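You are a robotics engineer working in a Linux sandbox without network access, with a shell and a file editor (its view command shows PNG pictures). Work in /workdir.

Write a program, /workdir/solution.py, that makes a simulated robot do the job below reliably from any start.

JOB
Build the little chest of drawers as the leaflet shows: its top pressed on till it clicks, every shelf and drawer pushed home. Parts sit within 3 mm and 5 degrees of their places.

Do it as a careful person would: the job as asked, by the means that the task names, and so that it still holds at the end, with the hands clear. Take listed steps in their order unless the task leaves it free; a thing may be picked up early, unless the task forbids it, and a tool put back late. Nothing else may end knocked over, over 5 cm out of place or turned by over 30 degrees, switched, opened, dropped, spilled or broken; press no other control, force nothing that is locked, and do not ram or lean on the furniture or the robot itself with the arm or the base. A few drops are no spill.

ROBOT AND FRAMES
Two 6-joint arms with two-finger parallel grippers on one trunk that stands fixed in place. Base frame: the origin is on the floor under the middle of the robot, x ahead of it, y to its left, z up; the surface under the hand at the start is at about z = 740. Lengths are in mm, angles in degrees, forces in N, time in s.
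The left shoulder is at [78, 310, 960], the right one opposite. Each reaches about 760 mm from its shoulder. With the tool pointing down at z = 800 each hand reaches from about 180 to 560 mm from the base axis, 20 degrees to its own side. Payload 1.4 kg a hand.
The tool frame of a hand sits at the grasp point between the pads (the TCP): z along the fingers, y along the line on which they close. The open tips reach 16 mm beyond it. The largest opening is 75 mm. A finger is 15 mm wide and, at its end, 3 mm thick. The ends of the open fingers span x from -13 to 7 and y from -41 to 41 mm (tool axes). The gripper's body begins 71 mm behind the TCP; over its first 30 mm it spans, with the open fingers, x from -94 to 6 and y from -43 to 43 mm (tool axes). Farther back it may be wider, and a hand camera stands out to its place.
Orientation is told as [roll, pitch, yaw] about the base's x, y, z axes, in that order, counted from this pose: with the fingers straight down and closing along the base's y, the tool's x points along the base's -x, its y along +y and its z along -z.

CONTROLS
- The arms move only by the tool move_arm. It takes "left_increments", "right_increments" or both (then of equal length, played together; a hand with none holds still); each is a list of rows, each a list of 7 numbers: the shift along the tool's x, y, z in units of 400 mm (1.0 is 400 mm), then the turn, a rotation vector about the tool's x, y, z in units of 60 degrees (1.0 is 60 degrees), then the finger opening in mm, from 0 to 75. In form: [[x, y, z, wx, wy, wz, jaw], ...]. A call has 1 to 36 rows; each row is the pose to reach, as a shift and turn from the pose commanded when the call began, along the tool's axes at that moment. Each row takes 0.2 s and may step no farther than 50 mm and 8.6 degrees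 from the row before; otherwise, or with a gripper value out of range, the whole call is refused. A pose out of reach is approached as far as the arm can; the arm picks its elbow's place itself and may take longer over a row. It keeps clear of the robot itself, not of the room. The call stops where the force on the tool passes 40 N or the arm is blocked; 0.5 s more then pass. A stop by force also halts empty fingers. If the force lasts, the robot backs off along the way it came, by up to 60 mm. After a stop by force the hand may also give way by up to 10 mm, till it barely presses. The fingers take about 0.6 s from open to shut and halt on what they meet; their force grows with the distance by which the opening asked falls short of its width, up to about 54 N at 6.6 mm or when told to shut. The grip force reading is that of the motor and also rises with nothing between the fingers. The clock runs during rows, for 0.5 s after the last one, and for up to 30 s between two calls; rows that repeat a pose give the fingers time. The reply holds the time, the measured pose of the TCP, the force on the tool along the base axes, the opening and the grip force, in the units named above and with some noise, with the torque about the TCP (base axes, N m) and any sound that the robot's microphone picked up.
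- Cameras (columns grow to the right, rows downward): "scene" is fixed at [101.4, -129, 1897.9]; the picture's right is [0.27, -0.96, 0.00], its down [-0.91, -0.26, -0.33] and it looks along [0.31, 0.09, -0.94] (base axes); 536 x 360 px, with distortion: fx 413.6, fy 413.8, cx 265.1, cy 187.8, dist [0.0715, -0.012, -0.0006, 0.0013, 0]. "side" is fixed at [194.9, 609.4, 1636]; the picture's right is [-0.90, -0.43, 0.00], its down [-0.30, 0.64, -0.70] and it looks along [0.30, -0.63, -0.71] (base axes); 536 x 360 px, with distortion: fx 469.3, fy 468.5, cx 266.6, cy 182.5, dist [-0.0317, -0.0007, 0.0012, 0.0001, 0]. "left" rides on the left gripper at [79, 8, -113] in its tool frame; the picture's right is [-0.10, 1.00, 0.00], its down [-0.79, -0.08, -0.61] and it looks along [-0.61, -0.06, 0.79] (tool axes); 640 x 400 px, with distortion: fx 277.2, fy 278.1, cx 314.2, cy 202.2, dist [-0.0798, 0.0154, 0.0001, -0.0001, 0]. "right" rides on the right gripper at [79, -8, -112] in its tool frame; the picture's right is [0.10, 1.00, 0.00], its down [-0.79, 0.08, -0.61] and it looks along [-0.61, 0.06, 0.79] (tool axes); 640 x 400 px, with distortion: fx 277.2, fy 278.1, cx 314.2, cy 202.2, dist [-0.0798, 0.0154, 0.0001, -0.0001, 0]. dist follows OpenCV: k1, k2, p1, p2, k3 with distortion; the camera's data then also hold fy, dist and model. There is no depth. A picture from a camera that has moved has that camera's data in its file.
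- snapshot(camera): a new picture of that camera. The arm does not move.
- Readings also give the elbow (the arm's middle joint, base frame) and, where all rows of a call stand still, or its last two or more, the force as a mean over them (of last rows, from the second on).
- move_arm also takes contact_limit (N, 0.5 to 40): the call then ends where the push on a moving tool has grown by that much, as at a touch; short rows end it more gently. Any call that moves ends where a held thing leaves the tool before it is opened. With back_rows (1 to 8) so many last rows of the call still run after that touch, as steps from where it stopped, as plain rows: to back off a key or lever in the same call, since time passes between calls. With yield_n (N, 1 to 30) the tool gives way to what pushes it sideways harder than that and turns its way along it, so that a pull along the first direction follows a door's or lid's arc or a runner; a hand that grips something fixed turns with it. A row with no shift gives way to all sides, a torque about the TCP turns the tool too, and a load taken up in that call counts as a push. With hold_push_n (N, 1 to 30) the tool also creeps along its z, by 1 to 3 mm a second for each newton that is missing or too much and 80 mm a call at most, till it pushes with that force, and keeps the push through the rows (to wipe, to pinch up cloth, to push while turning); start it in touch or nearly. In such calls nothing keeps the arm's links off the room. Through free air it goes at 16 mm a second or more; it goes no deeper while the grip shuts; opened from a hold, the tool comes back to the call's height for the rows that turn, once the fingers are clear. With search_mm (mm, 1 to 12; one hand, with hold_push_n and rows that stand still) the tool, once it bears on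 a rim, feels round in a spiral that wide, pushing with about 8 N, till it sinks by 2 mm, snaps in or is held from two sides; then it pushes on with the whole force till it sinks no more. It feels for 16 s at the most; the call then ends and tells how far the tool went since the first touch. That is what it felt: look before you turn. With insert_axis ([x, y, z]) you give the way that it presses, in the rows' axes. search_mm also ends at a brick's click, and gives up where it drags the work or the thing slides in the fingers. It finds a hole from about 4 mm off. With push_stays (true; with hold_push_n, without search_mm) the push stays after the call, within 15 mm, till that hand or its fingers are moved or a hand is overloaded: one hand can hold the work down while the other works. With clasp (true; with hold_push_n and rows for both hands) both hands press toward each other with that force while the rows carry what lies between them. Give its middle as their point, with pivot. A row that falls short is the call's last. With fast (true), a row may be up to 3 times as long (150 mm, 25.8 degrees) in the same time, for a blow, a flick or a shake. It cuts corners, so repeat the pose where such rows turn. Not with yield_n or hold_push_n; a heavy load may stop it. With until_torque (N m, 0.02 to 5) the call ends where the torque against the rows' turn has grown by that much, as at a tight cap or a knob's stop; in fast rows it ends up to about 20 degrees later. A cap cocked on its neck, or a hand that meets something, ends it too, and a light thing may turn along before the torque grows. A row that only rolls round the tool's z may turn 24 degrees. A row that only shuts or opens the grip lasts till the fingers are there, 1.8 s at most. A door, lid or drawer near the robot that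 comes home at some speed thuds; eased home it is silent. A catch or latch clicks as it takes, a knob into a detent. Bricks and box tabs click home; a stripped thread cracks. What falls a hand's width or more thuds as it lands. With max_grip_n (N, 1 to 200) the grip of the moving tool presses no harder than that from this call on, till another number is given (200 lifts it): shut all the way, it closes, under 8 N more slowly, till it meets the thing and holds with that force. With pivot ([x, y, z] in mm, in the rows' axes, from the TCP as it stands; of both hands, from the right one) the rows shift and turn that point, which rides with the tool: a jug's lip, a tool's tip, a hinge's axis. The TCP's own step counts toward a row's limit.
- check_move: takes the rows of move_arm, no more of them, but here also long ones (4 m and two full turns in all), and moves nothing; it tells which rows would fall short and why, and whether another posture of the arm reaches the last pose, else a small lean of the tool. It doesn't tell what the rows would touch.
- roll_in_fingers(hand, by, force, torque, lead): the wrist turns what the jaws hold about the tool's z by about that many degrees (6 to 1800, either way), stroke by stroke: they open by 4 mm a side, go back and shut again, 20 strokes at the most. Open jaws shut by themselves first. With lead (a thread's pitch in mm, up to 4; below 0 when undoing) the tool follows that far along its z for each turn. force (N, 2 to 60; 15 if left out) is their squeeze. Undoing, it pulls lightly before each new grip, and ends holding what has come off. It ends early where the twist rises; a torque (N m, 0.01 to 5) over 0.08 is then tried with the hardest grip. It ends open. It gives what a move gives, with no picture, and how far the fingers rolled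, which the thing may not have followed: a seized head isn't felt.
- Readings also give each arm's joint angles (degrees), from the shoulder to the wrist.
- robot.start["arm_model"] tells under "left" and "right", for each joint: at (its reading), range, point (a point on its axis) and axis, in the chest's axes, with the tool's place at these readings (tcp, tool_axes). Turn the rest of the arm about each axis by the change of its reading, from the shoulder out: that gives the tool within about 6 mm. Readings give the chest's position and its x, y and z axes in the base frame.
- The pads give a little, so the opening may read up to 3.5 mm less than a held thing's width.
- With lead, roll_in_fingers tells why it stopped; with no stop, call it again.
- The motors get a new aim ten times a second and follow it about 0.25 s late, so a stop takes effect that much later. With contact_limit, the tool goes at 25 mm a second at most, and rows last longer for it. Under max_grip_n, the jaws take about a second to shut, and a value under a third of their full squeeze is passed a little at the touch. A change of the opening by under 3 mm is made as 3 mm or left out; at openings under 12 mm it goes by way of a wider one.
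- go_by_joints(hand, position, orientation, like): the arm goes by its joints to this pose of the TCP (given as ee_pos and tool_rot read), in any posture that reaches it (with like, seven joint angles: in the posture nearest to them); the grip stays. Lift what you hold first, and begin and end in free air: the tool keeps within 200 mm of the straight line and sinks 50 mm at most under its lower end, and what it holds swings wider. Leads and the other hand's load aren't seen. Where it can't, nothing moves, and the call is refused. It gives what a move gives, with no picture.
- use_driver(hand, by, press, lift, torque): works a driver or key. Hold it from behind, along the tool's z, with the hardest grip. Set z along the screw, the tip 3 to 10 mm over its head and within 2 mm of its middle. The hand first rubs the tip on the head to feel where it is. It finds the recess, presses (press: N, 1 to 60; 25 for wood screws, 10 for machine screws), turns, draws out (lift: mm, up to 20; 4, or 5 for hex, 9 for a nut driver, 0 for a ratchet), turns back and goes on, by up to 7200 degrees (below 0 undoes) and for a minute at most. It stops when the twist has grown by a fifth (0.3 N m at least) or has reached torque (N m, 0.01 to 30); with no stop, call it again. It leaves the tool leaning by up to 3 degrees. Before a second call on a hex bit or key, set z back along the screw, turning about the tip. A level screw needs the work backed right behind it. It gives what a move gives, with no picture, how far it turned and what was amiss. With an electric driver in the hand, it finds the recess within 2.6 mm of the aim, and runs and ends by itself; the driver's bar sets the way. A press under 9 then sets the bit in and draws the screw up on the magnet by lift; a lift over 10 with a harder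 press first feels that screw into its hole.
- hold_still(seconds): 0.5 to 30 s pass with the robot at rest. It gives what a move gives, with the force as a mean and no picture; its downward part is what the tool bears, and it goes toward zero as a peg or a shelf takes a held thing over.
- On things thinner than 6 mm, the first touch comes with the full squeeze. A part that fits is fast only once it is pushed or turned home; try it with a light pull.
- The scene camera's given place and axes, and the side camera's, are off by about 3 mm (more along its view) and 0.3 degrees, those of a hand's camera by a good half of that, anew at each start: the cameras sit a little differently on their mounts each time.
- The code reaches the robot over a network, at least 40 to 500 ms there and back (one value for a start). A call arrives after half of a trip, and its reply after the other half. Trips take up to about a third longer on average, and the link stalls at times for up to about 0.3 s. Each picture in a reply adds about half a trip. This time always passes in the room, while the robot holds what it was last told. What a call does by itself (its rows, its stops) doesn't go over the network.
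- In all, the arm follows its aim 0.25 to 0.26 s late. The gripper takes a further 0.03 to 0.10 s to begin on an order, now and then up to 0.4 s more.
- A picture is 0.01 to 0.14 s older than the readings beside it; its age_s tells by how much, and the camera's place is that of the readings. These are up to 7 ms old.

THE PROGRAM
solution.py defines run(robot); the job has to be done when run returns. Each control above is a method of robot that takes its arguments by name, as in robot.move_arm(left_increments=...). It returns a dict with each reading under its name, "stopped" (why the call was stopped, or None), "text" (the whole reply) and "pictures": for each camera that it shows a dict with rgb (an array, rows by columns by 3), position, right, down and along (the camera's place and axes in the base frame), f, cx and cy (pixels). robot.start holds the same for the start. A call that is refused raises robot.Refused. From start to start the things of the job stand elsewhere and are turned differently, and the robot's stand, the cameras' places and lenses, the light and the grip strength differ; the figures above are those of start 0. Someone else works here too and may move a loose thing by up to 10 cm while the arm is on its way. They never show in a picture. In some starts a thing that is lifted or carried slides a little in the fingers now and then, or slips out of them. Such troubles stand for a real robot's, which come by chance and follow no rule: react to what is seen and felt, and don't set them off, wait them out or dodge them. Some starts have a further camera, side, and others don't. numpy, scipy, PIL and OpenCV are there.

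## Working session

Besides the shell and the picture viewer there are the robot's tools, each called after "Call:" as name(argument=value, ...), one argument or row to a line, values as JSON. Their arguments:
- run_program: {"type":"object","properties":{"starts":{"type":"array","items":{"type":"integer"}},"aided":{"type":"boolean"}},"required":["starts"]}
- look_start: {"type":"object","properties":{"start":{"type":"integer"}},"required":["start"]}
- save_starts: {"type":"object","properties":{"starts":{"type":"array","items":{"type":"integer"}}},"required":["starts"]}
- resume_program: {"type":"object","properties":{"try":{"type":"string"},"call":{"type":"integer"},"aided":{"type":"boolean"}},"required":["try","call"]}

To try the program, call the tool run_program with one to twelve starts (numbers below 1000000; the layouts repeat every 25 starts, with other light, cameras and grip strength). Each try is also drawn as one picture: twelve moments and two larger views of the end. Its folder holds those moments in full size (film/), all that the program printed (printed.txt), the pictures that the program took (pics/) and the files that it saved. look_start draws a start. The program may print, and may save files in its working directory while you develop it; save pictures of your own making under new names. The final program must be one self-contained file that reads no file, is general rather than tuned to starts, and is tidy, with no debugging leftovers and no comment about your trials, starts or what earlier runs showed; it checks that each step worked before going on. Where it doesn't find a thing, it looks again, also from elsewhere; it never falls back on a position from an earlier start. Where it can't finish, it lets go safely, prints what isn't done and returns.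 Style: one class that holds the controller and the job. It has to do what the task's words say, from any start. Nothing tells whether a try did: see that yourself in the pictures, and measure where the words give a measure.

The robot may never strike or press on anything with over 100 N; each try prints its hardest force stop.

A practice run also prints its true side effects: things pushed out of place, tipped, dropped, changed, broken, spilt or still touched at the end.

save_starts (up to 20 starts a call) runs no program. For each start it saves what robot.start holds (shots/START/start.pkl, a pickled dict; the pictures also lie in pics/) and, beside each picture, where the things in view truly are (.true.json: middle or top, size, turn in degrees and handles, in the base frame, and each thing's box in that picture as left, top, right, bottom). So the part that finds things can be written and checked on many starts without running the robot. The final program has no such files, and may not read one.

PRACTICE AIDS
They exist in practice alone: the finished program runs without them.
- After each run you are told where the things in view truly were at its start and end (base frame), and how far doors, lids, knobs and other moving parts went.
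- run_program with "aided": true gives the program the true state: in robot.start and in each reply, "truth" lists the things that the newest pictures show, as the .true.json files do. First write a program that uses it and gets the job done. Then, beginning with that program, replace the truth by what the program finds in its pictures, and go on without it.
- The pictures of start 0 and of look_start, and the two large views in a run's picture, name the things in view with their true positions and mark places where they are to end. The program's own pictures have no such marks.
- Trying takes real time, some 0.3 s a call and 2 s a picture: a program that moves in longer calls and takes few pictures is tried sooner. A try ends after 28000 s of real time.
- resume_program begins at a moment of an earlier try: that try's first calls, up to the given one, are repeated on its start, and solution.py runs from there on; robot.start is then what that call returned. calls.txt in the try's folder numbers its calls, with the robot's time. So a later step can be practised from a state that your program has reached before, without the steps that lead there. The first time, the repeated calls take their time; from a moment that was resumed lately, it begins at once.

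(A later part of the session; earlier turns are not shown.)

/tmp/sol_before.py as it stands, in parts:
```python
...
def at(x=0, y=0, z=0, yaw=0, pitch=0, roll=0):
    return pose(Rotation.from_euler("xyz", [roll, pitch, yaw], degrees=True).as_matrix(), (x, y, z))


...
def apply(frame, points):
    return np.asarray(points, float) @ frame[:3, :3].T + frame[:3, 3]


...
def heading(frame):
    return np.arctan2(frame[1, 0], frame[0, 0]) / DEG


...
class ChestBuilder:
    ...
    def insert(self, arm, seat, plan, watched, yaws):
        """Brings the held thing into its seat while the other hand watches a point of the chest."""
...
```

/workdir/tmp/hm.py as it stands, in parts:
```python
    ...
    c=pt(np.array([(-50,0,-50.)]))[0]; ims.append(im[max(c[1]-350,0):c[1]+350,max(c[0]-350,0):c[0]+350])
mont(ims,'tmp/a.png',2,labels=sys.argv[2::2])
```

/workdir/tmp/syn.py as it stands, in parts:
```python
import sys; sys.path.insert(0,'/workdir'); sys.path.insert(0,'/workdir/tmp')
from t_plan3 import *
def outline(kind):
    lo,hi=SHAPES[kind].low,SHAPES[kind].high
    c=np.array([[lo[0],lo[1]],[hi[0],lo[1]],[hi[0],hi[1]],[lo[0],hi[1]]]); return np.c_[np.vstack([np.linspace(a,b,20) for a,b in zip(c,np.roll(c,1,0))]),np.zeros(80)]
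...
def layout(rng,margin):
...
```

```bash
cd /workdir && cat s/e_paths.py
```

```text
    # ------------------------------------------------------------ free paths

    def other(self, arm):
        return self.right if arm is self.left else self.left

    def moving_points(self, arm, jaw=None):
        """Points of the hand and of what it holds, in the tool's frame."""
        points = hand_points(arm.gap if jaw is None else jaw)
        if arm.load:
            points = np.vstack([points, apply(arm.load.local, SKINS[arm.load.kind])])
        return points

    def room(self, world, ignore=(), give=0, most=40):
        """For each row of points, how near it comes to the room and to the parts as last seen.

        The table and the board count as so many mm farther off as give says.
        """
        nearest = np.minimum(world[..., 2] - (BOARD_TOP - 9) + give, most)
        skipped = [*ignore, self.left.load, self.right.load]
        solids = [(thing.shape, self.place(thing), give * (thing is self.board))
                  for thing in self.things if not any(thing is other for other in skipped)]
        for shape, frame, extra in solids + [(SURROUNDINGS, self.board.local, 0)] * self.board.known:
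            local = apply(inv(frame), world)
            close = ((local > shape.low - most) & (local < shape.high + most)).all(-1)
            nearest[close] = np.minimum(nearest[close], outside(shape, local[close]) + extra)
        return nearest.min(1)

    def clearance(self, points, tools, ignore=(), give=0):
        """For each tool pose, the room around these points of the tool."""
        if len(tools) > 60:
            return np.concatenate([self.clearance(points, half, ignore, give) for half in np.array_split(tools, 2)])
        return self.room(np.einsum("nij,pj->npi", tools[:, :3, :3], points) + tools[:, None, :3, 3], ignore, give)

    def wrist_gap(self, arm, joints):
        """For each row of joint angles, the room around the wrist's motors."""
        return self.room(apply(base_error(arm), forward(arm, joints)[1][:, 3:5]), most=80) - 40

    def arm_balls(self, arm, joints):
        """Centres of balls of about 45 mm radius that cover an arm from its elbow on, and its load."""
        tools, points, _ = forward(arm, joints)
        hand = np.array([[-44, 0, -160], [-65, 0, -100], [-15, 0, -100], [55, 0, -112], [-20, 0, -35], [-55, 0, -60.]])
        if arm.load:
            corners = apply(arm.load.local, box(*np.c_[arm.load.shape.low, arm.load.shape.high].ravel()))
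            hand = np.vstack([hand, (corners + load_middle(arm)) / 2])
        hand = np.einsum("...ij,pj->...pi", tools[..., :3, :3], hand) + tools[..., None, :3, 3]
        links = [points[..., 2, :] * (1 - s) + points[..., 3, :] * s for s in (0, .25, .5, .75, 1)]
        return np.concatenate([np.stack([*links, points[..., 4, :]], -2), hand], -2)

    def arm_gap(self, arm, joints):
        """For each row of joint angles, the gap to the other arm."""
        theirs = self.arm_balls(self.other(arm), self.other(arm).joints)
        return np.linalg.norm(self.arm_balls(arm, joints)[:, :, None] - theirs, axis=-1).min((1, 2)) - 90

    def raised(self, arm, tool, rise):
        """The pose lifted, and drawn toward the shoulder as far as it must be to stay in reach."""
        inward = unit(arm.lines[0, :2, 0] - tool[:2, 3])
        options = [at(*way * inward, rise) @ tool @ at(pitch=-lean) for lean in (0, 15) for way in range(0, 200, 20)]
        return options[np.argmax(np.minimum(self.reach_margin(arm, options), 2))]

    def freedom(self, arm, joints, points):
        """For each row of joint angles, the tool's place and its room to all that it might hit."""
        tools = base_error(arm) @ forward(arm, joints + joint_errors(arm, joints[len(joints) // 2]))[0]
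        return tools[:, :3, 3], np.min([self.clearance(points, tools), self.wrist_gap(arm, joints),
                                        self.arm_gap(arm, joints), body_gap(arm, joints) + 15], 0)

    def passing_chest(self, arm):
        """Whether a load might fall behind the chest. It is then carried low along the lane."""
        return bool(arm.load) and self.top.parent is self.plinth

    def road_map(self, arm, goal, points):
        """Joint angles: the start, the goal, both lifted, and free detours, some of them over the board's near half."""
        start = self.tool(arm)
        lifted = [self.raised(arm, tool, rise) for tool in (start, goal) for rise in (30, 70, 120, 180, 250)]
        nodes = np.vstack([arm.joints, self.solve(arm, [goal])[0], self.solve(arm, lifted)[0]])
        detours = nodes[0] + self.random.random((150, 1)) * (nodes[1] - nodes[0])
        sets = [detours + self.random.normal((0, -20, 0, 0, 0, 0), 20, (150, 6)) * DEG]
        if self.passing_chest(arm):
            tools = jostled(base_error(arm) @ forward(arm, detours)[0], 0, (12, 12, 40), self.random)
            tools[:, 0, 3] = self.board.local[0, 3] + LANE + self.random.uniform(-45, 25, 150)
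            tools[:, 2, 3] = BOARD_TOP + self.random.uniform(90, 200, 150)
            sets.append(self.solve(arm, tools)[0])
        for detours in np.clip(sets, *arm.limits * .96):
            places, free = self.freedom(arm, detours, points)
            nodes = np.vstack([nodes, detours[(free > 28) & (places[:, 2] < 1150) & (places[:, 0] > 170)][:35]])
        return nodes

    def road_costs(self, arm, nodes, points):
        """Each road's length and cost: more where a load would fall far or land badly, or the chest is in the way."""
        lengths = np.linalg.norm((nodes[:, None] - nodes) * (1, 1, 1, .6, .6, .4), axis=2) + .1
        costs = lengths.copy()
        for share in (.2, .5, .8) * self.passing_chest(arm):
            tools = base_error(arm) @ forward(arm, nodes[:, None] * share + nodes * (1 - share))[0]
            across, height = (inv(self.board.local) @ tools)[..., ::2, 3].transpose(2, 0, 1)
            costs += lengths * np.abs(height) / 100 * (1 + ((across - LANE) / 60) ** 2)
            local, rim = inv(self.chest()) @ tools, np.vstack([HAND_RIM[::2], points[-len(SKINS[arm.load.kind])::6]])
            rim = rim @ local[..., :3, :3].swapaxes(-1, -2) + local[..., None, :3, 3]
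            costs[(np.abs(rim) < (85, 100, 185)).all(-1).any(-1)] *= 3
        return lengths, costs

    def route(self, arm, goal, points):
        """The corners of a short free way through joint space, from a road map that is checked as needed."""
        nodes = self.road_map(arm, goal, points)
        lengths, costs = self.road_costs(arm, nodes, points)
        ends, end_rooms = map(np.concatenate, zip(*[self.freedom(arm, nodes[k:k + 1], points) for k in (0, 1)]))

        def is_free(joints, margin):
            places, free = self.freedom(arm, joints, points)
            needed = (end_rooms - 3 + .08 * np.linalg.norm(places[:, None] - ends, axis=2)).min(1)
            return (free >= np.minimum(needed, margin)).all()

        for margin in (25, 14, 6):
            roads, checked = costs.copy(), set()
            while True:
                before, chain = dijkstra(roads, indices=0, return_predecessors=True)[1], [1]
                while chain[0] > 0:
                    chain.insert(0, before[chain[0]])
                if chain[0] < 0:
                    break
                unchecked = [road for road in zip(chain, chain[1:]) if road not in checked]
                if not unchecked:
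                    return nodes[chain]
                a, b = max(unchecked, key=lambda road: lengths[road])
                checked.add((a, b))
                if not (is_free(np.linspace(nodes[a], nodes[b], 6)[1:-1], margin)
                        and is_free(np.linspace(nodes[a], nodes[b], int(lengths[a, b] * 30) + 2), margin)):
                    roads[a, b] = roads[b, a] = 0
        raise RuntimeError(f"the {arm.hand} arm finds no free way")

    def travel(self, arm, goal, jaw=None):
        """Goes by the joints to a pose, around whatever is in the way."""
        if self.reach_margin(arm, [goal])[0] < -5:
            raise RuntimeError(f"a pose is out of the {arm.hand} arm's reach")
        self.get_in_step(arm)
        corners, path = self.route(arm, goal, self.moving_points(arm, max(arm.gap, jaw or 0))), []
        for a, b in zip(corners, corners[1:]):
            path += [a + (b - a) * share for share in eased(int(np.abs(b - a).max() / (4.5 * DEG)) + 1)]
        arm.jaw, arm.haven = arm.jaw if jaw is None else float(jaw), None
        self.follow(arm, path + path[-1:])
        if apart(self.tool(arm), goal)[0] > 30:
            raise RuntimeError(f"something holds the {arm.hand} arm up")
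        arm.haven = goal
        self.get_in_step(arm)

    def park(self, arm):
        goal = tool_at(170, arm.side * 460, 1010, arm.side * 20, 5)
        if not arm.load and apart(self.tool(arm), goal)[0] > 40:
            self.travel(arm, goal)

    def survey(self):
        """Finds the parts, then shows them to each hand's camera from several sides to learn the arms' errors."""
        for arm in self.arms:
            self.park(arm)
        self.find_board()
        for arm in self.arms:
            trusted = 0
            for spot in TOURS[arm.hand]:
                goal = self.board.local @ tool_at(*spot)
                if self.reach_margin(arm, [goal])[0] > 3:
                    self.travel(arm, goal)
                    view = self.look(arm)
                    trusted += view.trusted
                    if view.trusted and trusted > 2:
                        self.search_all(view)
            self.park(arm)
            if trusted < 3:
                raise RuntimeError(f"the {arm.hand} hand's camera does not make out the parts")
```

```bash
cd /workdir && cat > tmp/syn_draw.py <<'EOF'
import sys; sys.path.insert(0,'/workdir'); sys.path.insert(0,'/workdir/tmp')
from syn import *
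ims=[]
for seed in map(int,sys.argv[2:]):
    rng=np.random.default_rng(seed)
    B=[(415,-50),(415,-100),(465,-100),(465,-150),(465,-200),(415,-150),(465,-50),(465,-250)][rng.choice(8,p=[.15,.15,.16,.15,.2,.07,.06,.06])]
    items=layout(rng,float(sys.argv[1]))
    im=np.full((420,920,3),255,np.uint8)
    px=lambda p:np.c_[460-p[:,1],210-p[:,0]].astype(np.int32)
    cv2.polylines(im,[px(outline('board'))],True,(0,0,0))
    cols=[(100,100,100)]+[(255,0,0)]*2+[(0,200,200)]*2+[(0,0,255)]*2
    for (k,f),c in zip(items+[('plinth',at(65,-10))]+[('shelf',at(-90,142+86*k)) for k in range(4)],cols+[(0,120,0)]*5):
        cv2.polylines(im,[px(apply(f,outline(k)))],True,c,2)
        if k=='drawer': cv2.circle(im,tuple(map(int,px(apply(f,[(-68,0,0)]))[0])),6,c,-1)
    cv2.putText(im,'%d %s'%(seed,B),(25,30),0,.7,(0,0,0),2)
    print(seed,B,[(tuple(map(int,f[:2,3]+B)),round(heading(f))) for k,f in items])
    ims.append(cv2.resize(im,None,fx=.6,fy=.6,interpolation=cv2.INTER_AREA))
ims+=[ims[0]*0]*(len(ims)%2)
cv2.imwrite('tmp/a.png',np.vstack([np.hstack(ims[i:i+2]) for i in range(0,len(ims),2)]))
EOF
sleep 560; cat tmp/syn_?.txt | awk '{print $2}' | sort | uniq -c; grep -h FAIL tmp/syn_?.txt | cut -c1-170
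```

```text
      1 FAIL
     53 OK
21 FAIL (465, -200) top [ 80 177] 90 site [63 49] -45 8 ['slide a yellow drawer in: no hand can get at the drawer'] ltF4|rpF0|lrF0^100|ldF0^100|llF0^100|lb0^100rbF0H|rtF2
```

```bash
cd /workdir && cat s/d_seeing.py
```

```text
    # ------------------------------------------------------------ the filter

    def add_state(self, spread):
        first = len(self.covariance)
        self.covariance = np.pad(self.covariance, (0, len(spread)))
        self.covariance[first:, first:] = np.diag(np.square(spread))
        return slice(first, first + len(spread))

    def add_thing(self, kind, colour="wood"):
        thing = SimpleNamespace(kind=kind, colour=colour, shape=SHAPES[kind], parent=None, local=np.eye(4),
                                block=self.add_state(np.zeros(6)), known=False, firm=False, guided=False, fallen=False,
                                tumbled=False, shown=0, support=0, knob=0, rim=0)
        self.things.append(thing)
        return thing

    def place(self, node):
        """The pose of a thing, a tool or the fixed camera in the base frame."""
        if node is None:
            return np.eye(4)
        return self.tool(node) if hasattr(node, "hand") else self.place(node.parent) @ node.local

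    def sensitivity(self, node):
        """How the filter's states move a thing or tool, as a twist in the base frame."""
        result = np.zeros((6, len(self.covariance)))
        if hasattr(node, "hand"):
            _, points, axes = forward(node, node.joints + joint_errors(node, node.joints))
            turns = adjoint(base_error(node)) @ np.c_[np.cross(points, axes), axes].T
            result[:, node.block] = np.c_[adjoint(pose(place=node.lines[0, :3, 0]))[:, :5], turns,
                                          turns * gravity_torques(node, node.joints), turns * node.backlash, turns,
                                          np.zeros((6, 6))]
        elif node is not None:
            result[:, node.block] = adjoint(self.place(node))
            result += self.sensitivity(node.parent)
        return result

    def camera(self, name):
        """The true pose of a camera and its sensitivity."""
        if name == "scene":
            return self.place(self.scene), self.sensitivity(self.scene)
        arm = self.arms[HANDS.index(name)]
        frame, effect = self.tool(arm) @ arm.mount @ twisted(arm.errors[MOUNT]), self.sensitivity(arm)
        effect[:, arm.block][:, MOUNT] = adjoint(frame)
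        return frame, effect

    def shift(self, change):
        for arm in self.arms:
            arm.errors = arm.errors + change[arm.block]
        for node in (self.scene, *self.things):
            node.local = node.local @ twisted(change[node.block])

    def belief(self):
        return ([arm.errors.copy() for arm in self.arms], [node.local for node in (self.scene, *self.things)],
                self.covariance.copy(), [(thing.shown, thing.support) for thing in self.things])

    def restore(self, belief):
        for arm, errors in zip(self.arms, belief[0]):
            arm.errors = errors.copy()
        for node, local in zip((self.scene, *self.things), belief[1]):
            node.local = local
        self.covariance = belief[2].copy()
        for thing, marks in zip(self.things, belief[3]):
            thing.shown, thing.support = marks

    def loosen(self, thing, shift, turn, axes=np.eye(4)):
        """Allows that a thing has moved by about so many mm and degrees, along axes given in its own frame."""
        spread = adjoint(axes) * np.r_[np.ones(3) * shift, np.ones(3) * turn * DEG]
        self.covariance[thing.block, thing.block] += spread @ spread.T

    def let_move(self, thing, shift, turn):
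        """A held thing may slide in the plane of the pads, any other one on its support."""
        if holder(thing):
            self.loosen(thing, shift * np.array([1, .1, 1]), turn * np.array([.2, 1, .2]), inv(thing.local))
        else:
            self.loosen(thing, shift * np.array([1, 1, .05]), turn * np.array([.05, .05, 1]),
                        pose(self.place(thing)[:3, :3].T))

    def put(self, thing, parent, local, shift, turn):
        thing.parent, thing.local, thing.known, thing.guided = parent, local, not thing.fallen, False
        self.covariance[thing.block] = self.covariance[:, thing.block] = 0
        self.loosen(thing, shift, turn)

    def doubt(self, frame, effect):
        """The spread in mm of points around a frame."""
        local = adjoint(inv(frame)) @ effect * np.array([1, 1, 1, 60, 60, 60])[:, None]
        return np.sqrt(np.trace(local @ self.covariance @ local.T))

    # ------------------------------------------------------------ seeing

    def tracked(self):
        return [thing for thing in self.things if thing.known and getattr(thing.parent, "known", True)]

    def solids(self, view, without=None):
        """Shape, pose and margin of all that can hide something."""
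        found = [(thing.shape, self.place(thing), -.03) for thing in self.tracked() if thing is not without]
        found.append((STAND, np.eye(4), 3))
        for arm in self.arms:
            tool = self.tool(arm)
            found += [(HAND_BODY, tool, 2), *[(FINGER, tool @ frame, 1.5) for frame in finger_frames(arm.gap)]]
            if view.name != arm.hand:
                found += [(LINK, at(*centre), 0) for centre in self.arm_balls(arm, arm.joints)[:6]]
        return found

    def unhidden(self, eye, points, solids):
        rays, clear = points.reshape(-1, 3) - eye, np.ones(points[..., 0].size, bool)
        ends = 1 - .3 / np.linalg.norm(rays, axis=1)
        for shape, frame, margin in solids:
            clear[clear] = first_hit(shape, apply(inv(frame), eye), rays[clear] @ frame[:3, :3], margin) > ends[clear]
        return clear.reshape(points.shape[:-1])

    def stretches(self, view, group):
        """Short visible stretches of the things' edges, and how the states move them across the picture."""
        camera, camera_effect = self.camera(view.name)
        edges = np.vstack([apply(inv(camera) @ self.place(thing), thing.shape.edges) for thing in group])
        owners = np.repeat(np.arange(len(group)), [len(thing.shape.edges) for thing in group])
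        length = np.minimum(np.linalg.norm(np.diff(pixels(view, edges), axis=1)[:, 0], axis=1) / 9, 50)
        counts = np.where(length > .4, np.maximum(length.round(), 1), 0).astype(int)
        edge = np.repeat(np.arange(len(edges)), counts)
        rank = np.arange(len(edge)) - np.repeat(np.cumsum(counts) - counts, counts)
        share = (rank[:, None] + (.12, .88)) / counts[edge, None]
        depth = np.maximum(edges[edge, :, 2], 40)
        share = (share * depth[:, :1] / (share * depth[:, :1] + (1 - share) * depth[:, 1:]))[..., None]
        ends = edges[edge, :1] * (1 - share) + edges[edge, 1:] * share
        seen = in_picture(view, ends).all(1)
        seen[seen] = self.unhidden(camera[:3, 3], apply(camera, ends[seen]), self.solids(view)).all(1)
        edge, ends = edge[seen], ends[seen]
        uv, middle = pixels(view, ends), ends.mean(1)
        normal = unit(uv[:, 1] - uv[:, 0]) @ [[0, 1], [-1, 0]]
        nudged = pixels(view, middle[:, None] + .05 * camera[:3, :3]) - pixels(view, middle)[:, None]
        slope = (nudged * normal[:, None]).sum(2) / .05
        rows = np.c_[slope, np.cross(apply(camera, middle), slope)]
        effect = np.zeros((len(edge), len(self.covariance)))
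        variance = (.35 ** 2 + .2 ** 2 * (slope ** 2).sum(1)) * np.maximum(np.bincount(edge)[edge] / 3, 1)
        for number, thing in enumerate(group):
            mine = owners[edge] == number
            effect[mine] = rows[mine] @ (self.sensitivity(thing) - camera_effect)
            if getattr(thing.parent, "hand", None) == view.name:
                variance[mine] *= 3  # the same view again and again
        return SimpleNamespace(uv=uv, owner=owners[edge], effect=effect, variance=variance)

    def update(self, view, group):
        """Fits a group of things to a picture. Gives the share of edges that fit, or None if too few show."""
        factor = root(self.covariance)
        total, spread = np.zeros(len(factor)), 1.3
        seen = self.stretches(view, group)
        while len(seen.uv) >= 10:
            effect = seen.effect @ factor
            wander = spread * np.percentile(np.linalg.norm(effect, axis=1), 80)
            if wander < 1.2:
                break
            squares, ways = np.linalg.eigh(effect.T @ effect / len(effect))
            ways = ways.T[-int(np.clip((spread ** 2 * squares > .25).sum(), 1, 7)):]
            contrast = edge_profiles(view, seen.uv, int(min(3 * wander + 3, 50)))
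            step = best_shift(contrast, effect @ ways.T, spread, np.clip(wander / 5, .5, 3), self.random) @ ways
            self.shift(factor @ step)
            total, spread = total + step, spread * .3
            seen = self.stretches(view, group)
        for reach in (3, 2):
            if reach == 2:
                seen = self.stretches(view, group)
            if len(seen.uv) < 10:
                return None
            effect, step = seen.effect @ factor, np.zeros(len(factor))
            offsets, trust = nearest_peaks(edge_profiles(view, seen.uv, reach), reach)
            for scale in (.5, .35, .3, .3):
                weights = trust / (1 + ((offsets - effect @ step) / (scale * reach)) ** 2) ** 2 / seen.variance
                information = np.eye(len(factor)) + effect.T @ (effect * weights[:, None])
                step = np.linalg.solve(information, effect.T @ (weights * offsets) - total)
            self.shift(factor @ step)
            total = total + step
        self.covariance = factor @ np.linalg.solve(information, factor.T)
        fits = trust * np.exp(-(offsets - effect @ step) ** 2)
        for number, thing in enumerate(group):
            mine = seen.owner == number
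            thing.shown, thing.support = mine.sum(), fits[mine].sum() / max(mine.sum(), 1)
        return fits.mean()

    def fit(self, view, group, enough=.35, tries=2):
        """Keeps the best of a few updates if enough edges bear it out. Either way it notes each thing's support."""
        for thing in group:
            thing.shown = thing.support = 0
        before, results = self.belief(), []
        for _ in range(tries):
            self.restore(before)
            support = self.update(view, group)
            if support is not None:
                results.append((support, self.belief()))
            if support is None or support > enough + .2:
                break
        support, after = max(results, key=lambda result: result[0], default=(0, before))
        self.restore(after if support > enough else (*before[:3], after[3]))
        return support > enough

    def snapshot(self, name):
        view = make_view(name, self.robot.snapshot(camera=name)["pictures"][name])
        if name in HANDS:
            arm = self.arms[HANDS.index(name)]
            self.sense(arm, view.given @ inv(arm.mount), arm.joints)
        return view

    def family(self, thing):
        return [thing] + [other for other in self.things if other.parent is thing and other.known]

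    def look(self, arm):
        """Takes a picture and fits first the things that are known best, then the others one by one."""
        view, known = self.snapshot(arm.hand), self.tracked()
        for thing in self.things:
            thing.shown = thing.support = 0
        limit = max(1.5, self.doubt(*self.camera(arm.hand)))
        for thing in known:
            if holder(thing):
                self.let_move(thing, .2, .25)
            elif thing is not self.board:
                self.loosen(thing, .04, .03)
            thing.firm = self.doubt(self.place(thing), self.sensitivity(thing) - self.sensitivity(thing.parent)) < limit
        firm = [thing for thing in known if thing.firm and getattr(thing.parent, "firm", True)]
        view.trusted = self.fit(view, firm, tries=2 + 2 * (limit > 8)) or limit < 4
        if view.trusted:
            self.check_board(view)
            for thing in known:
                if not thing.firm:
                    self.fit(view, [thing] + [child for child in self.family(thing)[1:] if child.firm])
            for thing in known:
                if thing is not self.board and not hasattr(thing.parent, "kind") and not thing.guided:
                    self.check(view, thing)
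                if thing.kind == "drawer" and thing.known and thing.parent is not self.plinth and not thing.guided:
                    self.find_knob(view, thing)
                    if thing.tumbled:
                        self.find_opening(view, thing)
        return view

    def colours(self, view, thing, points):
        """The colours at the visible ones of these points of a thing."""
        camera = self.camera(view.name)[0]
        points = apply(self.place(thing), points)
        local = apply(inv(camera), points)
        seen = in_picture(view, local) & self.unhidden(camera[:3, 3], points, self.solids(view))
        return sample(view.rgb, pixels(view, local[None]))[0, seen]

    def agreement(self, thing):
        """How many stretches of edge the last fit showed of a thing and its parts, and the share that fitted."""
        shown = sum(member.shown for member in self.family(thing))
        return shown, sum(member.shown * member.support for member in self.family(thing)) / max(shown, 1)

    def check_board(self, view):
        """The other poses count from the board's, so it is moved only if it fits clearly better elsewhere."""
        shown, support = self.agreement(self.board)
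        if shown > 100 and support < .45:
            before = self.belief()
            self.let_move(self.board, 5, .4)
            if not self.fit(view, self.family(self.board), support + .1, 3):
                self.restore(before)

    def check(self, view, thing):
        """Follows a thing that fits badly: near its old place, then farther off, then tilted or slid in the fingers."""
        shown, support = self.agreement(thing)
        camera, frame = self.camera(view.name)[0], self.place(thing)
        if holder(thing):
            across = abs(unit(frame[:3, 3] - camera[:3, 3]) @ self.tool(thing.parent)[:3, 1])
            in_sight = thing.kind in FACE_HEIGHT or across > .4
        else:
            in_sight = shown > 60 if len(self.family(thing)) > 1 else from_above(camera, frame[:3, 3])
        if shown <= 20 or support >= .5 or not in_sight or any(other.fallen for other in self.things):
            return
        before, results = self.belief(), []
        doubtful = support < .4 if holder(thing) else thing.kind == "drawer" and shown > 50
        for scale, anyhow in ((1, False), (3, False), (1, True))[:2 + doubtful if holder(thing) or shown > 35 else 1]:
            if anyhow and holder(thing):
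                thing.local = inv(self.tool(thing.parent)) @ self.slid_pose(thing, view)
            elif anyhow:
                self.loosen(thing, 2, 8)
            self.let_move(thing, 3 * scale, 2.5 * scale)
            enough = .5 if holder(thing) else .55 if anyhow else .42
            if self.fit(view, self.family(thing), max(support + .15, enough), 3):
                results.append((np.prod(self.agreement(thing)), self.belief()))
            self.restore(before)
            if results and (support >= .4 or not holder(thing)):
                break
        fitting, belief = max(results, key=lambda result: result[0], default=(0, before))
        if fitting > 1.2 * shown * support + 5:
            self.restore(belief)
        elif support < .25 and not holder(thing):
            thing.known = False
            self.search(view, thing)

    def find_opening(self, view, drawer):
        """Weighs on which face of a drawer a rim is brighter than what lies within, and turns its frame to suit."""
        camera, frame = self.camera(view.name)[0], self.place(drawer)
        eye, flip = apply(inv(frame), camera[:3, 3]) - middle("drawer"), about(middle("drawer"), roll=180)
        points = apply(frame if eye[2] > 0 else frame @ flip, RIM_AND_WITHIN)
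        local = apply(inv(camera), points)
        seen = (in_picture(view, local) & self.unhidden(camera[:3, 3], points, self.solids(view, drawer))).all(0)
        if drawer.support > .28 and seen.sum() > 8 and np.linalg.norm(eye) < min(4 * (abs(eye[2]) - 19), 450):
            rim, within = sample(view.rgb, pixels(view, local[:, seen])).mean(2) + .1
            drawer.rim += np.sign(eye[2]) * np.clip((np.median(rim / within) - 1.25) / .15, -1, 1)
        if drawer.rim < 0:
            self.put(drawer, drawer.parent, drawer.local @ flip, 1, 1)
        drawer.rim = min(abs(drawer.rim), 2)

    def find_knob(self, view, drawer):
        """Weighs at which end of a drawer the knob's outline shows, and turns the drawer's frame to suit."""
        camera, frame = self.camera(view.name)[0], self.place(drawer)
        solids = self.solids(view, drawer) + [(DRAWER_BOX, frame, 0)]
        for sign in (1, -1) * int(drawer.shown > 25 and drawer.support > .4):
            points = apply(frame, KNOB * (sign, 1, 1))
            local = apply(inv(camera), points)
            if in_picture(view, local).all():
                uv = pixels(view, local)
                hull = ConvexHull(uv).vertices
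                ring = np.c_[hull, np.roll(hull, -1)]
                ring = ring[self.unhidden(camera[:3, 3], points[ring], solids).all(1)]
                if len(ring) >= 7:
                    drawer.knob += sign * outline_evidence(view, uv[ring], np.ptp(uv, axis=0).max())
        if drawer.knob < 0:
            self.put(drawer, drawer.parent, drawer.local @ at(yaw=180), (1, 1, .5), 1)
        drawer.knob = min(abs(drawer.knob), 3)

    def candidates(self, view, kind, colour, centre, span, level, yaws, step=2.):
        """Likely poses of a part that stands on this level, found in a plan view of its upper face."""
        camera = self.camera(view.name)[0]
        xs, ys = (np.arange(c - s, c + s, step) for c, s in zip(centre, span))
        grid = np.stack(np.meshgrid(xs, ys, [level + FACE_HEIGHT[kind]], indexing="ij"), -1)[:, :, 0]
        local = apply(inv(camera), grid)
        solids = [] if kind == "board" else self.solids(view)
        clear = self.unhidden(camera[:3, 3], grid[::3, ::3] - (0, 0, 1), solids).repeat(3, 0).repeat(3, 1)
        valid = in_picture(view, local) & clear[:len(xs), :len(ys)] & from_above(camera, grid, .45)
        uv = pixels(view, local)
        tensor = cv2.GaussianBlur(edge_tensor(sample(view.channels, uv)), None, .8)
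        maps = (np.dstack([tensor, colour_match(sample(view.rgb, uv), colour)]) * valid[..., None]).astype(np.float32)
        scores = []
        for yaw in yaws:
            template, (high, wide) = face_template(kind, yaw, step)
            padded = np.pad(maps, ((high, high), (wide, wide), (0, 0)))
            scores.append(cv2.matchTemplate(padded, template, cv2.TM_CCORR))
        scores, found = np.array(scores), []
        for _ in range(5):
            k, i, j = np.unravel_index(scores.argmax(), scores.shape)
            found.append((scores[k, i, j], at(xs[i], ys[j], level, yaws[k])))
            scores[:, max(i - 5, 0):i + 6, max(j - 5, 0):j + 6] = -1
        return found

    def guesses(self, view, thing):
        """Level poses that a lost thing may have: near its last place or, if new or told by its colour, anywhere."""
        last = thing.local
        if thing is self.plinth and len(self.family(thing)) > 1:
            shifts = sorted(product(range(-100, 101, 25), repeat=2), key=np.linalg.norm)[:57]
            marked = self.top if self.top.parent is thing else thing
            seat = np.eye(4) if marked is thing else marked.local
            found = self.candidates(view, marked.kind, marked.colour, last[:2, 3], (200, 200),
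                                    BOARD_TOP + seat[2, 3], heading(last) + np.arange(-88, 90, 4))
            return [(frame @ inv(seat), 3) for _, frame in found] + [(last @ at(*shift), 9) for shift in shifts]
        if thing.kind not in FACE_HEIGHT:
            return [(last, 3), (last, 8)]
        regions = [(last[:2, 3], (200, 200), last[2, 3])] * seen_before(thing)
        if thing.kind == "drawer" or not regions:
            regions.append((self.board.local[:2, 3], (260, 540), BOARD_TOP + RAIL_HEIGHT * (thing.kind == "shelf")))
        found = [guess for region in regions
                 for guess in self.candidates(view, thing.kind, thing.colour, *region, np.arange(-90, 90, 4))]
        return [(last, 2)] * seen_before(thing) + [
            (frame, 2.5) for score, frame in found if score > .5 and not self.overlaps(thing, frame)
            and self.clearance(SKINS[thing.kind], frame[None], self.things, 9)[0] > 0]

    def search(self, view, thing):
        """Looks for a lost thing that stands level, or for a drawer also tilted."""
        if thing.fallen:
            return False
        before, results = self.belief(), []
        for frame, spread in self.guesses(view, thing):
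            self.put(thing, None, frame, .3, .2)
            self.let_move(thing, spread, min(spread, 6))
            fitted = self.fit(view, self.family(thing), .5 if thing.kind == "drawer" and view.name in HANDS else .42)
            if not fitted and thing.kind == "drawer" and thing.support > .25:
                self.loosen(thing, 2, 8)
                fitted = self.fit(view, [thing], .58, 3)
            if fitted and self.handle_agrees(view, thing):
                shown, support = self.agreement(thing)
                if shown > 15 * min(len(self.family(thing)), 4):
                    results.append((support, self.belief()))
            thing.known = False
            self.restore(before)
        if results:
            self.restore(max(results, key=lambda result: result[0])[1])
            thing.known, thing.knob = True, 0
            self.loosen(thing, 1, 1)
            self.let_move(thing, 2, 2)
            if thing.kind == "drawer":
                self.find_knob(view, thing)
        return thing.known

    def handle_agrees(self, view, thing):
        """The top and the plinth look alike but for the top's dark handle."""
        if thing.kind not in HANDLE_SPOTS or len(self.family(thing)) > 1:
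            return True
        height = FACE_HEIGHT[thing.kind]
        handle = self.colours(view, thing, HANDLE_SPOTS[thing.kind])
        face = self.colours(view, thing, box(-55, 55, -45, 45, height, height))
        if min(len(handle), len(face)) < 4:
            return False
        return (handle[:, 1].mean() < .85 * face[:, 1].mean()) == (thing is self.top)

    def overlaps(self, thing, frame):
        points = apply(frame, self.random.uniform(thing.shape.low, thing.shape.high, (60, 3)))
        for other in self.things:
            if other.known and other is not thing and other is not self.board and other.parent is not thing:
                local = apply(inv(self.place(other)), points)
                if ((local > other.shape.low) & (local < other.shape.high)).all(1).mean() > .15:
                    return True
        return False

    def search_all(self, view):
        missed = set()
        for thing in self.things:
            if not (thing.known or thing.fallen or (thing.kind, thing.colour) in missed or self.search(view, thing)):
                missed.add((thing.kind, thing.colour))

    def with_clues(self, view, thing):
        """Adds to a view its edges and a thing's colour where the other things don't explain them, and their depth."""
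        view.camera = camera = self.camera(view.name)[0]
        grid = np.stack(np.meshgrid(*[np.arange(.5, size, 2) for size in view.size]), -1)
        flat = cv2.undistortPoints(((grid - view.centre) / view.focal).reshape(-1, 1, 2), np.eye(3), view.dist)
        rays = np.c_[flat[:, 0], np.ones(len(flat))] @ camera[:3, :3].T
        depths = np.array([np.full(len(rays), 5000.)] + [
            first_hit(shape, apply(inv(frame), camera[:3, 3]), rays @ frame[:3, :3], margin)
            for shape, frame, margin in self.solids(view, thing)])
        surfaces = 2 * depths.argmin(0) + (camera[2, 3] + depths.min(0) * rays[:, 2] > BOARD_TOP + 5)
        depth, surfaces = (image.reshape(grid.shape[:2]).repeat(2, 0).repeat(2, 1)
                           for image in (depths.min(0), surfaces))
        colour = colour_match(view.rgb, thing.colour) if thing.colour else np.zeros(depth.shape)
        alike = np.isin(surfaces, [one for one in np.unique(surfaces) if (colour[surfaces == one] > 0).mean() > .6])
        colour[(cv2.dilate((alike | (surfaces < 2)).astype(np.uint8), np.ones((5, 5))) > 0) & (colour > 0)] = 0
        ends = self.stretches(view, [other for other in self.tracked() if other is not thing]).uv
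        fresh = np.ones(depth.shape, np.uint8)
        cv2.polylines(fresh, (ends + .2 * (ends - ends[:, ::-1])).round().astype(np.int32), False, 0, 3)
        view.clues = np.dstack([edge_tensor(view.channels) * fresh[..., None], colour, depth]).astype(np.float32)
        return view

    def climb(self, kind, views, frames, vary):
        """The pose that the views bear out best. Guesses at a part's middle climb side by side; the worst drop out."""
        broods = frames[:, None]
        for blur, kept in zip(np.geomspace(7, .7, 16), np.geomspace(len(frames) / 60, 4, 16).astype(int)):
            scores = sum(evidence(kind, broods.reshape(-1, 4, 4), view, blur) for view in views)
            scores = scores.reshape(broods.shape[:2])
            best = broods[np.arange(len(broods)), scores.argmax(1)][np.argsort(-scores.max(1))[:kept]]
            broods = vary(best.repeat(min(len(frames) // 4 // kept, 200), 0), blur).reshape(kept, -1, 4, 4)
            broods[:, 0] = best
        return best[0] @ at(*-middle(kind))

    def slid_pose(self, thing, view):
        """Where a view shows a held thing that may have slid and swung downward between the pads."""
        pads, centre = self.tool(thing.parent) @ at(z=8), at(*middle(thing.kind))
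        start = self.place(thing) @ centre

        def possible(frames):
            gripped = np.linalg.solve(frames @ inv(centre), pads[:, 3])[:, :3]
            beyond = np.maximum(thing.shape.low - gripped, gripped - thing.shape.high).max(1)
            rises = (frames[:, :3, 3] - start[:3, 3]) @ np.c_[start[:3, 2], (0, 0, 1)]
            slides = np.linalg.norm(gripped - apply(centre @ inv(start), pads[:3, 3]), axis=1)
            return (slides < 80) & (beyond < 20) & (rises.min(1) < 15)

        def vary(frames, size):
            moved = pads @ jostled(inv(pads) @ frames, (1.2 * size, 0, 1.2 * size), (0, size, 0), self.random)
            return np.where(possible(moved)[:, None, None], moved, frames)

        frames = pads @ jostled(np.array([np.eye(4)] * 15000), (30, 0, 30), (0, 35, 0), self.random) @ inv(pads) @ start
        frames = frames[np.argsort(~possible(frames))[:4000]]
        return self.climb(thing.kind, [self.with_clues(view, thing)], frames, vary)

    def fallen_pose(self, thing, views, centre):
        """Where the views show a thing that lies anyhow on the others, around a centre."""
        above = np.r_[centre, 1e5]
        rays = np.c_[np.array(list(product(range(-300, 301, 3), repeat=2))), np.full(201 ** 2, BOARD_TOP - 9 - 1e5)]
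        solids = [(other.shape, self.place(other)) for other in self.tracked()]
        shares = np.min([first_hit(shape, apply(inv(frame), above), rays @ frame[:3, :3], -1)
                         for shape, frame in solids], 0, initial=1)
        ground = (1e5 + shares * rays[:, 2] + 1).reshape(201, 201)

        def vary(frames, size):
            frames = jostled(frames, 1.2 * size, 1.5 * min(size, 15), self.random)
            frames[::5] = frames[::5] @ FLIPS[self.random.integers(4, size=len(frames[::5]))]
            frames[:, 0, 3] = np.maximum(frames[:, 0, 3], self.board.local[0, 3] + TABLE_EDGE)
            if size > 1.6:
                points = (SKINS[thing.kind] - middle(thing.kind)) @ frames[:, :3, :3].transpose(0, 2, 1)
                cells = np.clip((points[..., :2] + frames[:, None, :2, 3] - centre) / 3 + 100.5, 0, 200).astype(int)
                frames[:, 2, 3] = (ground[cells[..., 0], cells[..., 1]] - points[..., 2]).max(1)
            return frames

        frames = np.array([at(*centre, yaw=yaw) for yaw in range(0, 360, 3)] * 100)
        frames = frames @ RESTS[self.random.choice(6, len(frames), p=(.35, .15, .15, .15, .1, .1))]
        frames[::4] = pose(thing.local[:3, :3], np.r_[centre, 0])
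        return self.climb(thing.kind, views, vary(frames, 50), vary)

    def find_board(self):
        """Finds the parts board and what lies on it in the fixed camera's picture."""
        view = self.snapshot("scene")
        self.covariance[self.scene.block, self.scene.block] *= 1e-4
        before, results = self.belief(), []
        kit = [self.board, *self.uprights, self.back]
        for score, frame in self.candidates(view, "board", "brown", (450, -150), (400, 750), BOARD_TOP,
                                            np.arange(-15, 16, 1.5), 4.):
            self.restore(before)
            self.put(self.board, None, frame, (6, 6, 0), (0, 0, 1))
            for thing in kit[1:]:
                self.put(thing, self.board, RACK_SLOTS[thing.kind], 0, 0)
            self.fit(view, kit, 0)
            support = self.board.support + np.mean([thing.support for thing in self.uprights])
            results.append((score + support, self.belief()))
        self.restore(max(results, key=lambda result: result[0])[1])
        if self.board.support < .3:
            raise RuntimeError("the parts board was not found")
        self.put(self.board, None, self.board.local, 0, 0)
        self.loosen(self.scene, 1, .1)
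        for thing in self.uprights:
            self.loosen(thing, .3, .3)
        self.loosen(self.back, (.5, 1.5, .5), (.5, 3, .5))
        self.search_all(view)
```

```bash
cd /workdir && sleep 570; cat tmp/syn_?.txt | awk '{print $2}' | sort | uniq -c
```

```text
      2 FAIL
     82 OK
```

```bash
cd /workdir && sleep 570; cat tmp/syn_?.txt | awk '{print $2}' | sort | uniq -c
```

```text
      2 FAIL
    111 OK
```

```bash
cd /workdir && sleep 500; cat tmp/syn_?.txt | awk '{print $2}' | sort | uniq -c; grep -h -v " 0 \[\]" tmp/syn_?.txt | sed 's/ltF.*//' | cut -c1-200; python tmp/syn_draw.py 12 $(grep -h FAIL tmp/syn_?.txt | awk '{print $1}')
```

```text
      2 FAIL
    128 OK
21 FAIL (465, -200) top [ 80 177] 90 site [63 49] -45 8 ['slide a yellow drawer in: no hand can get at the drawer'] 
47 FAIL (465, -200) top [ 80 177] 90 site [63 49] -45 8 ['slide a yellow drawer in: no hand can get at the drawer'] 
76 OK (465, -200) top [ 80 177] 90 site [63 49] -45 2 ['slide a yellow drawer in: the right arm finds no free way'] 
128 OK (465, -200) top [ 80 177] 90 site [63 49] -45 1 ['slide a blue drawer in: the right arm finds no free way'] 
21 (465, -200) [((545, -23), 90), ((391, -530), 0), ((575, -430), -85), ((390, -360), 0), ((626, -632), -87), ((336, -628), -157), ((391, -445), 0)]
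47 (465, -200) [((545, -23), 90), ((401, -549), 13), ((550, -360), 0), ((410, -330), -88), ((628, -594), -93), ((551, -445), 0), ((325, -219), 89)]
```

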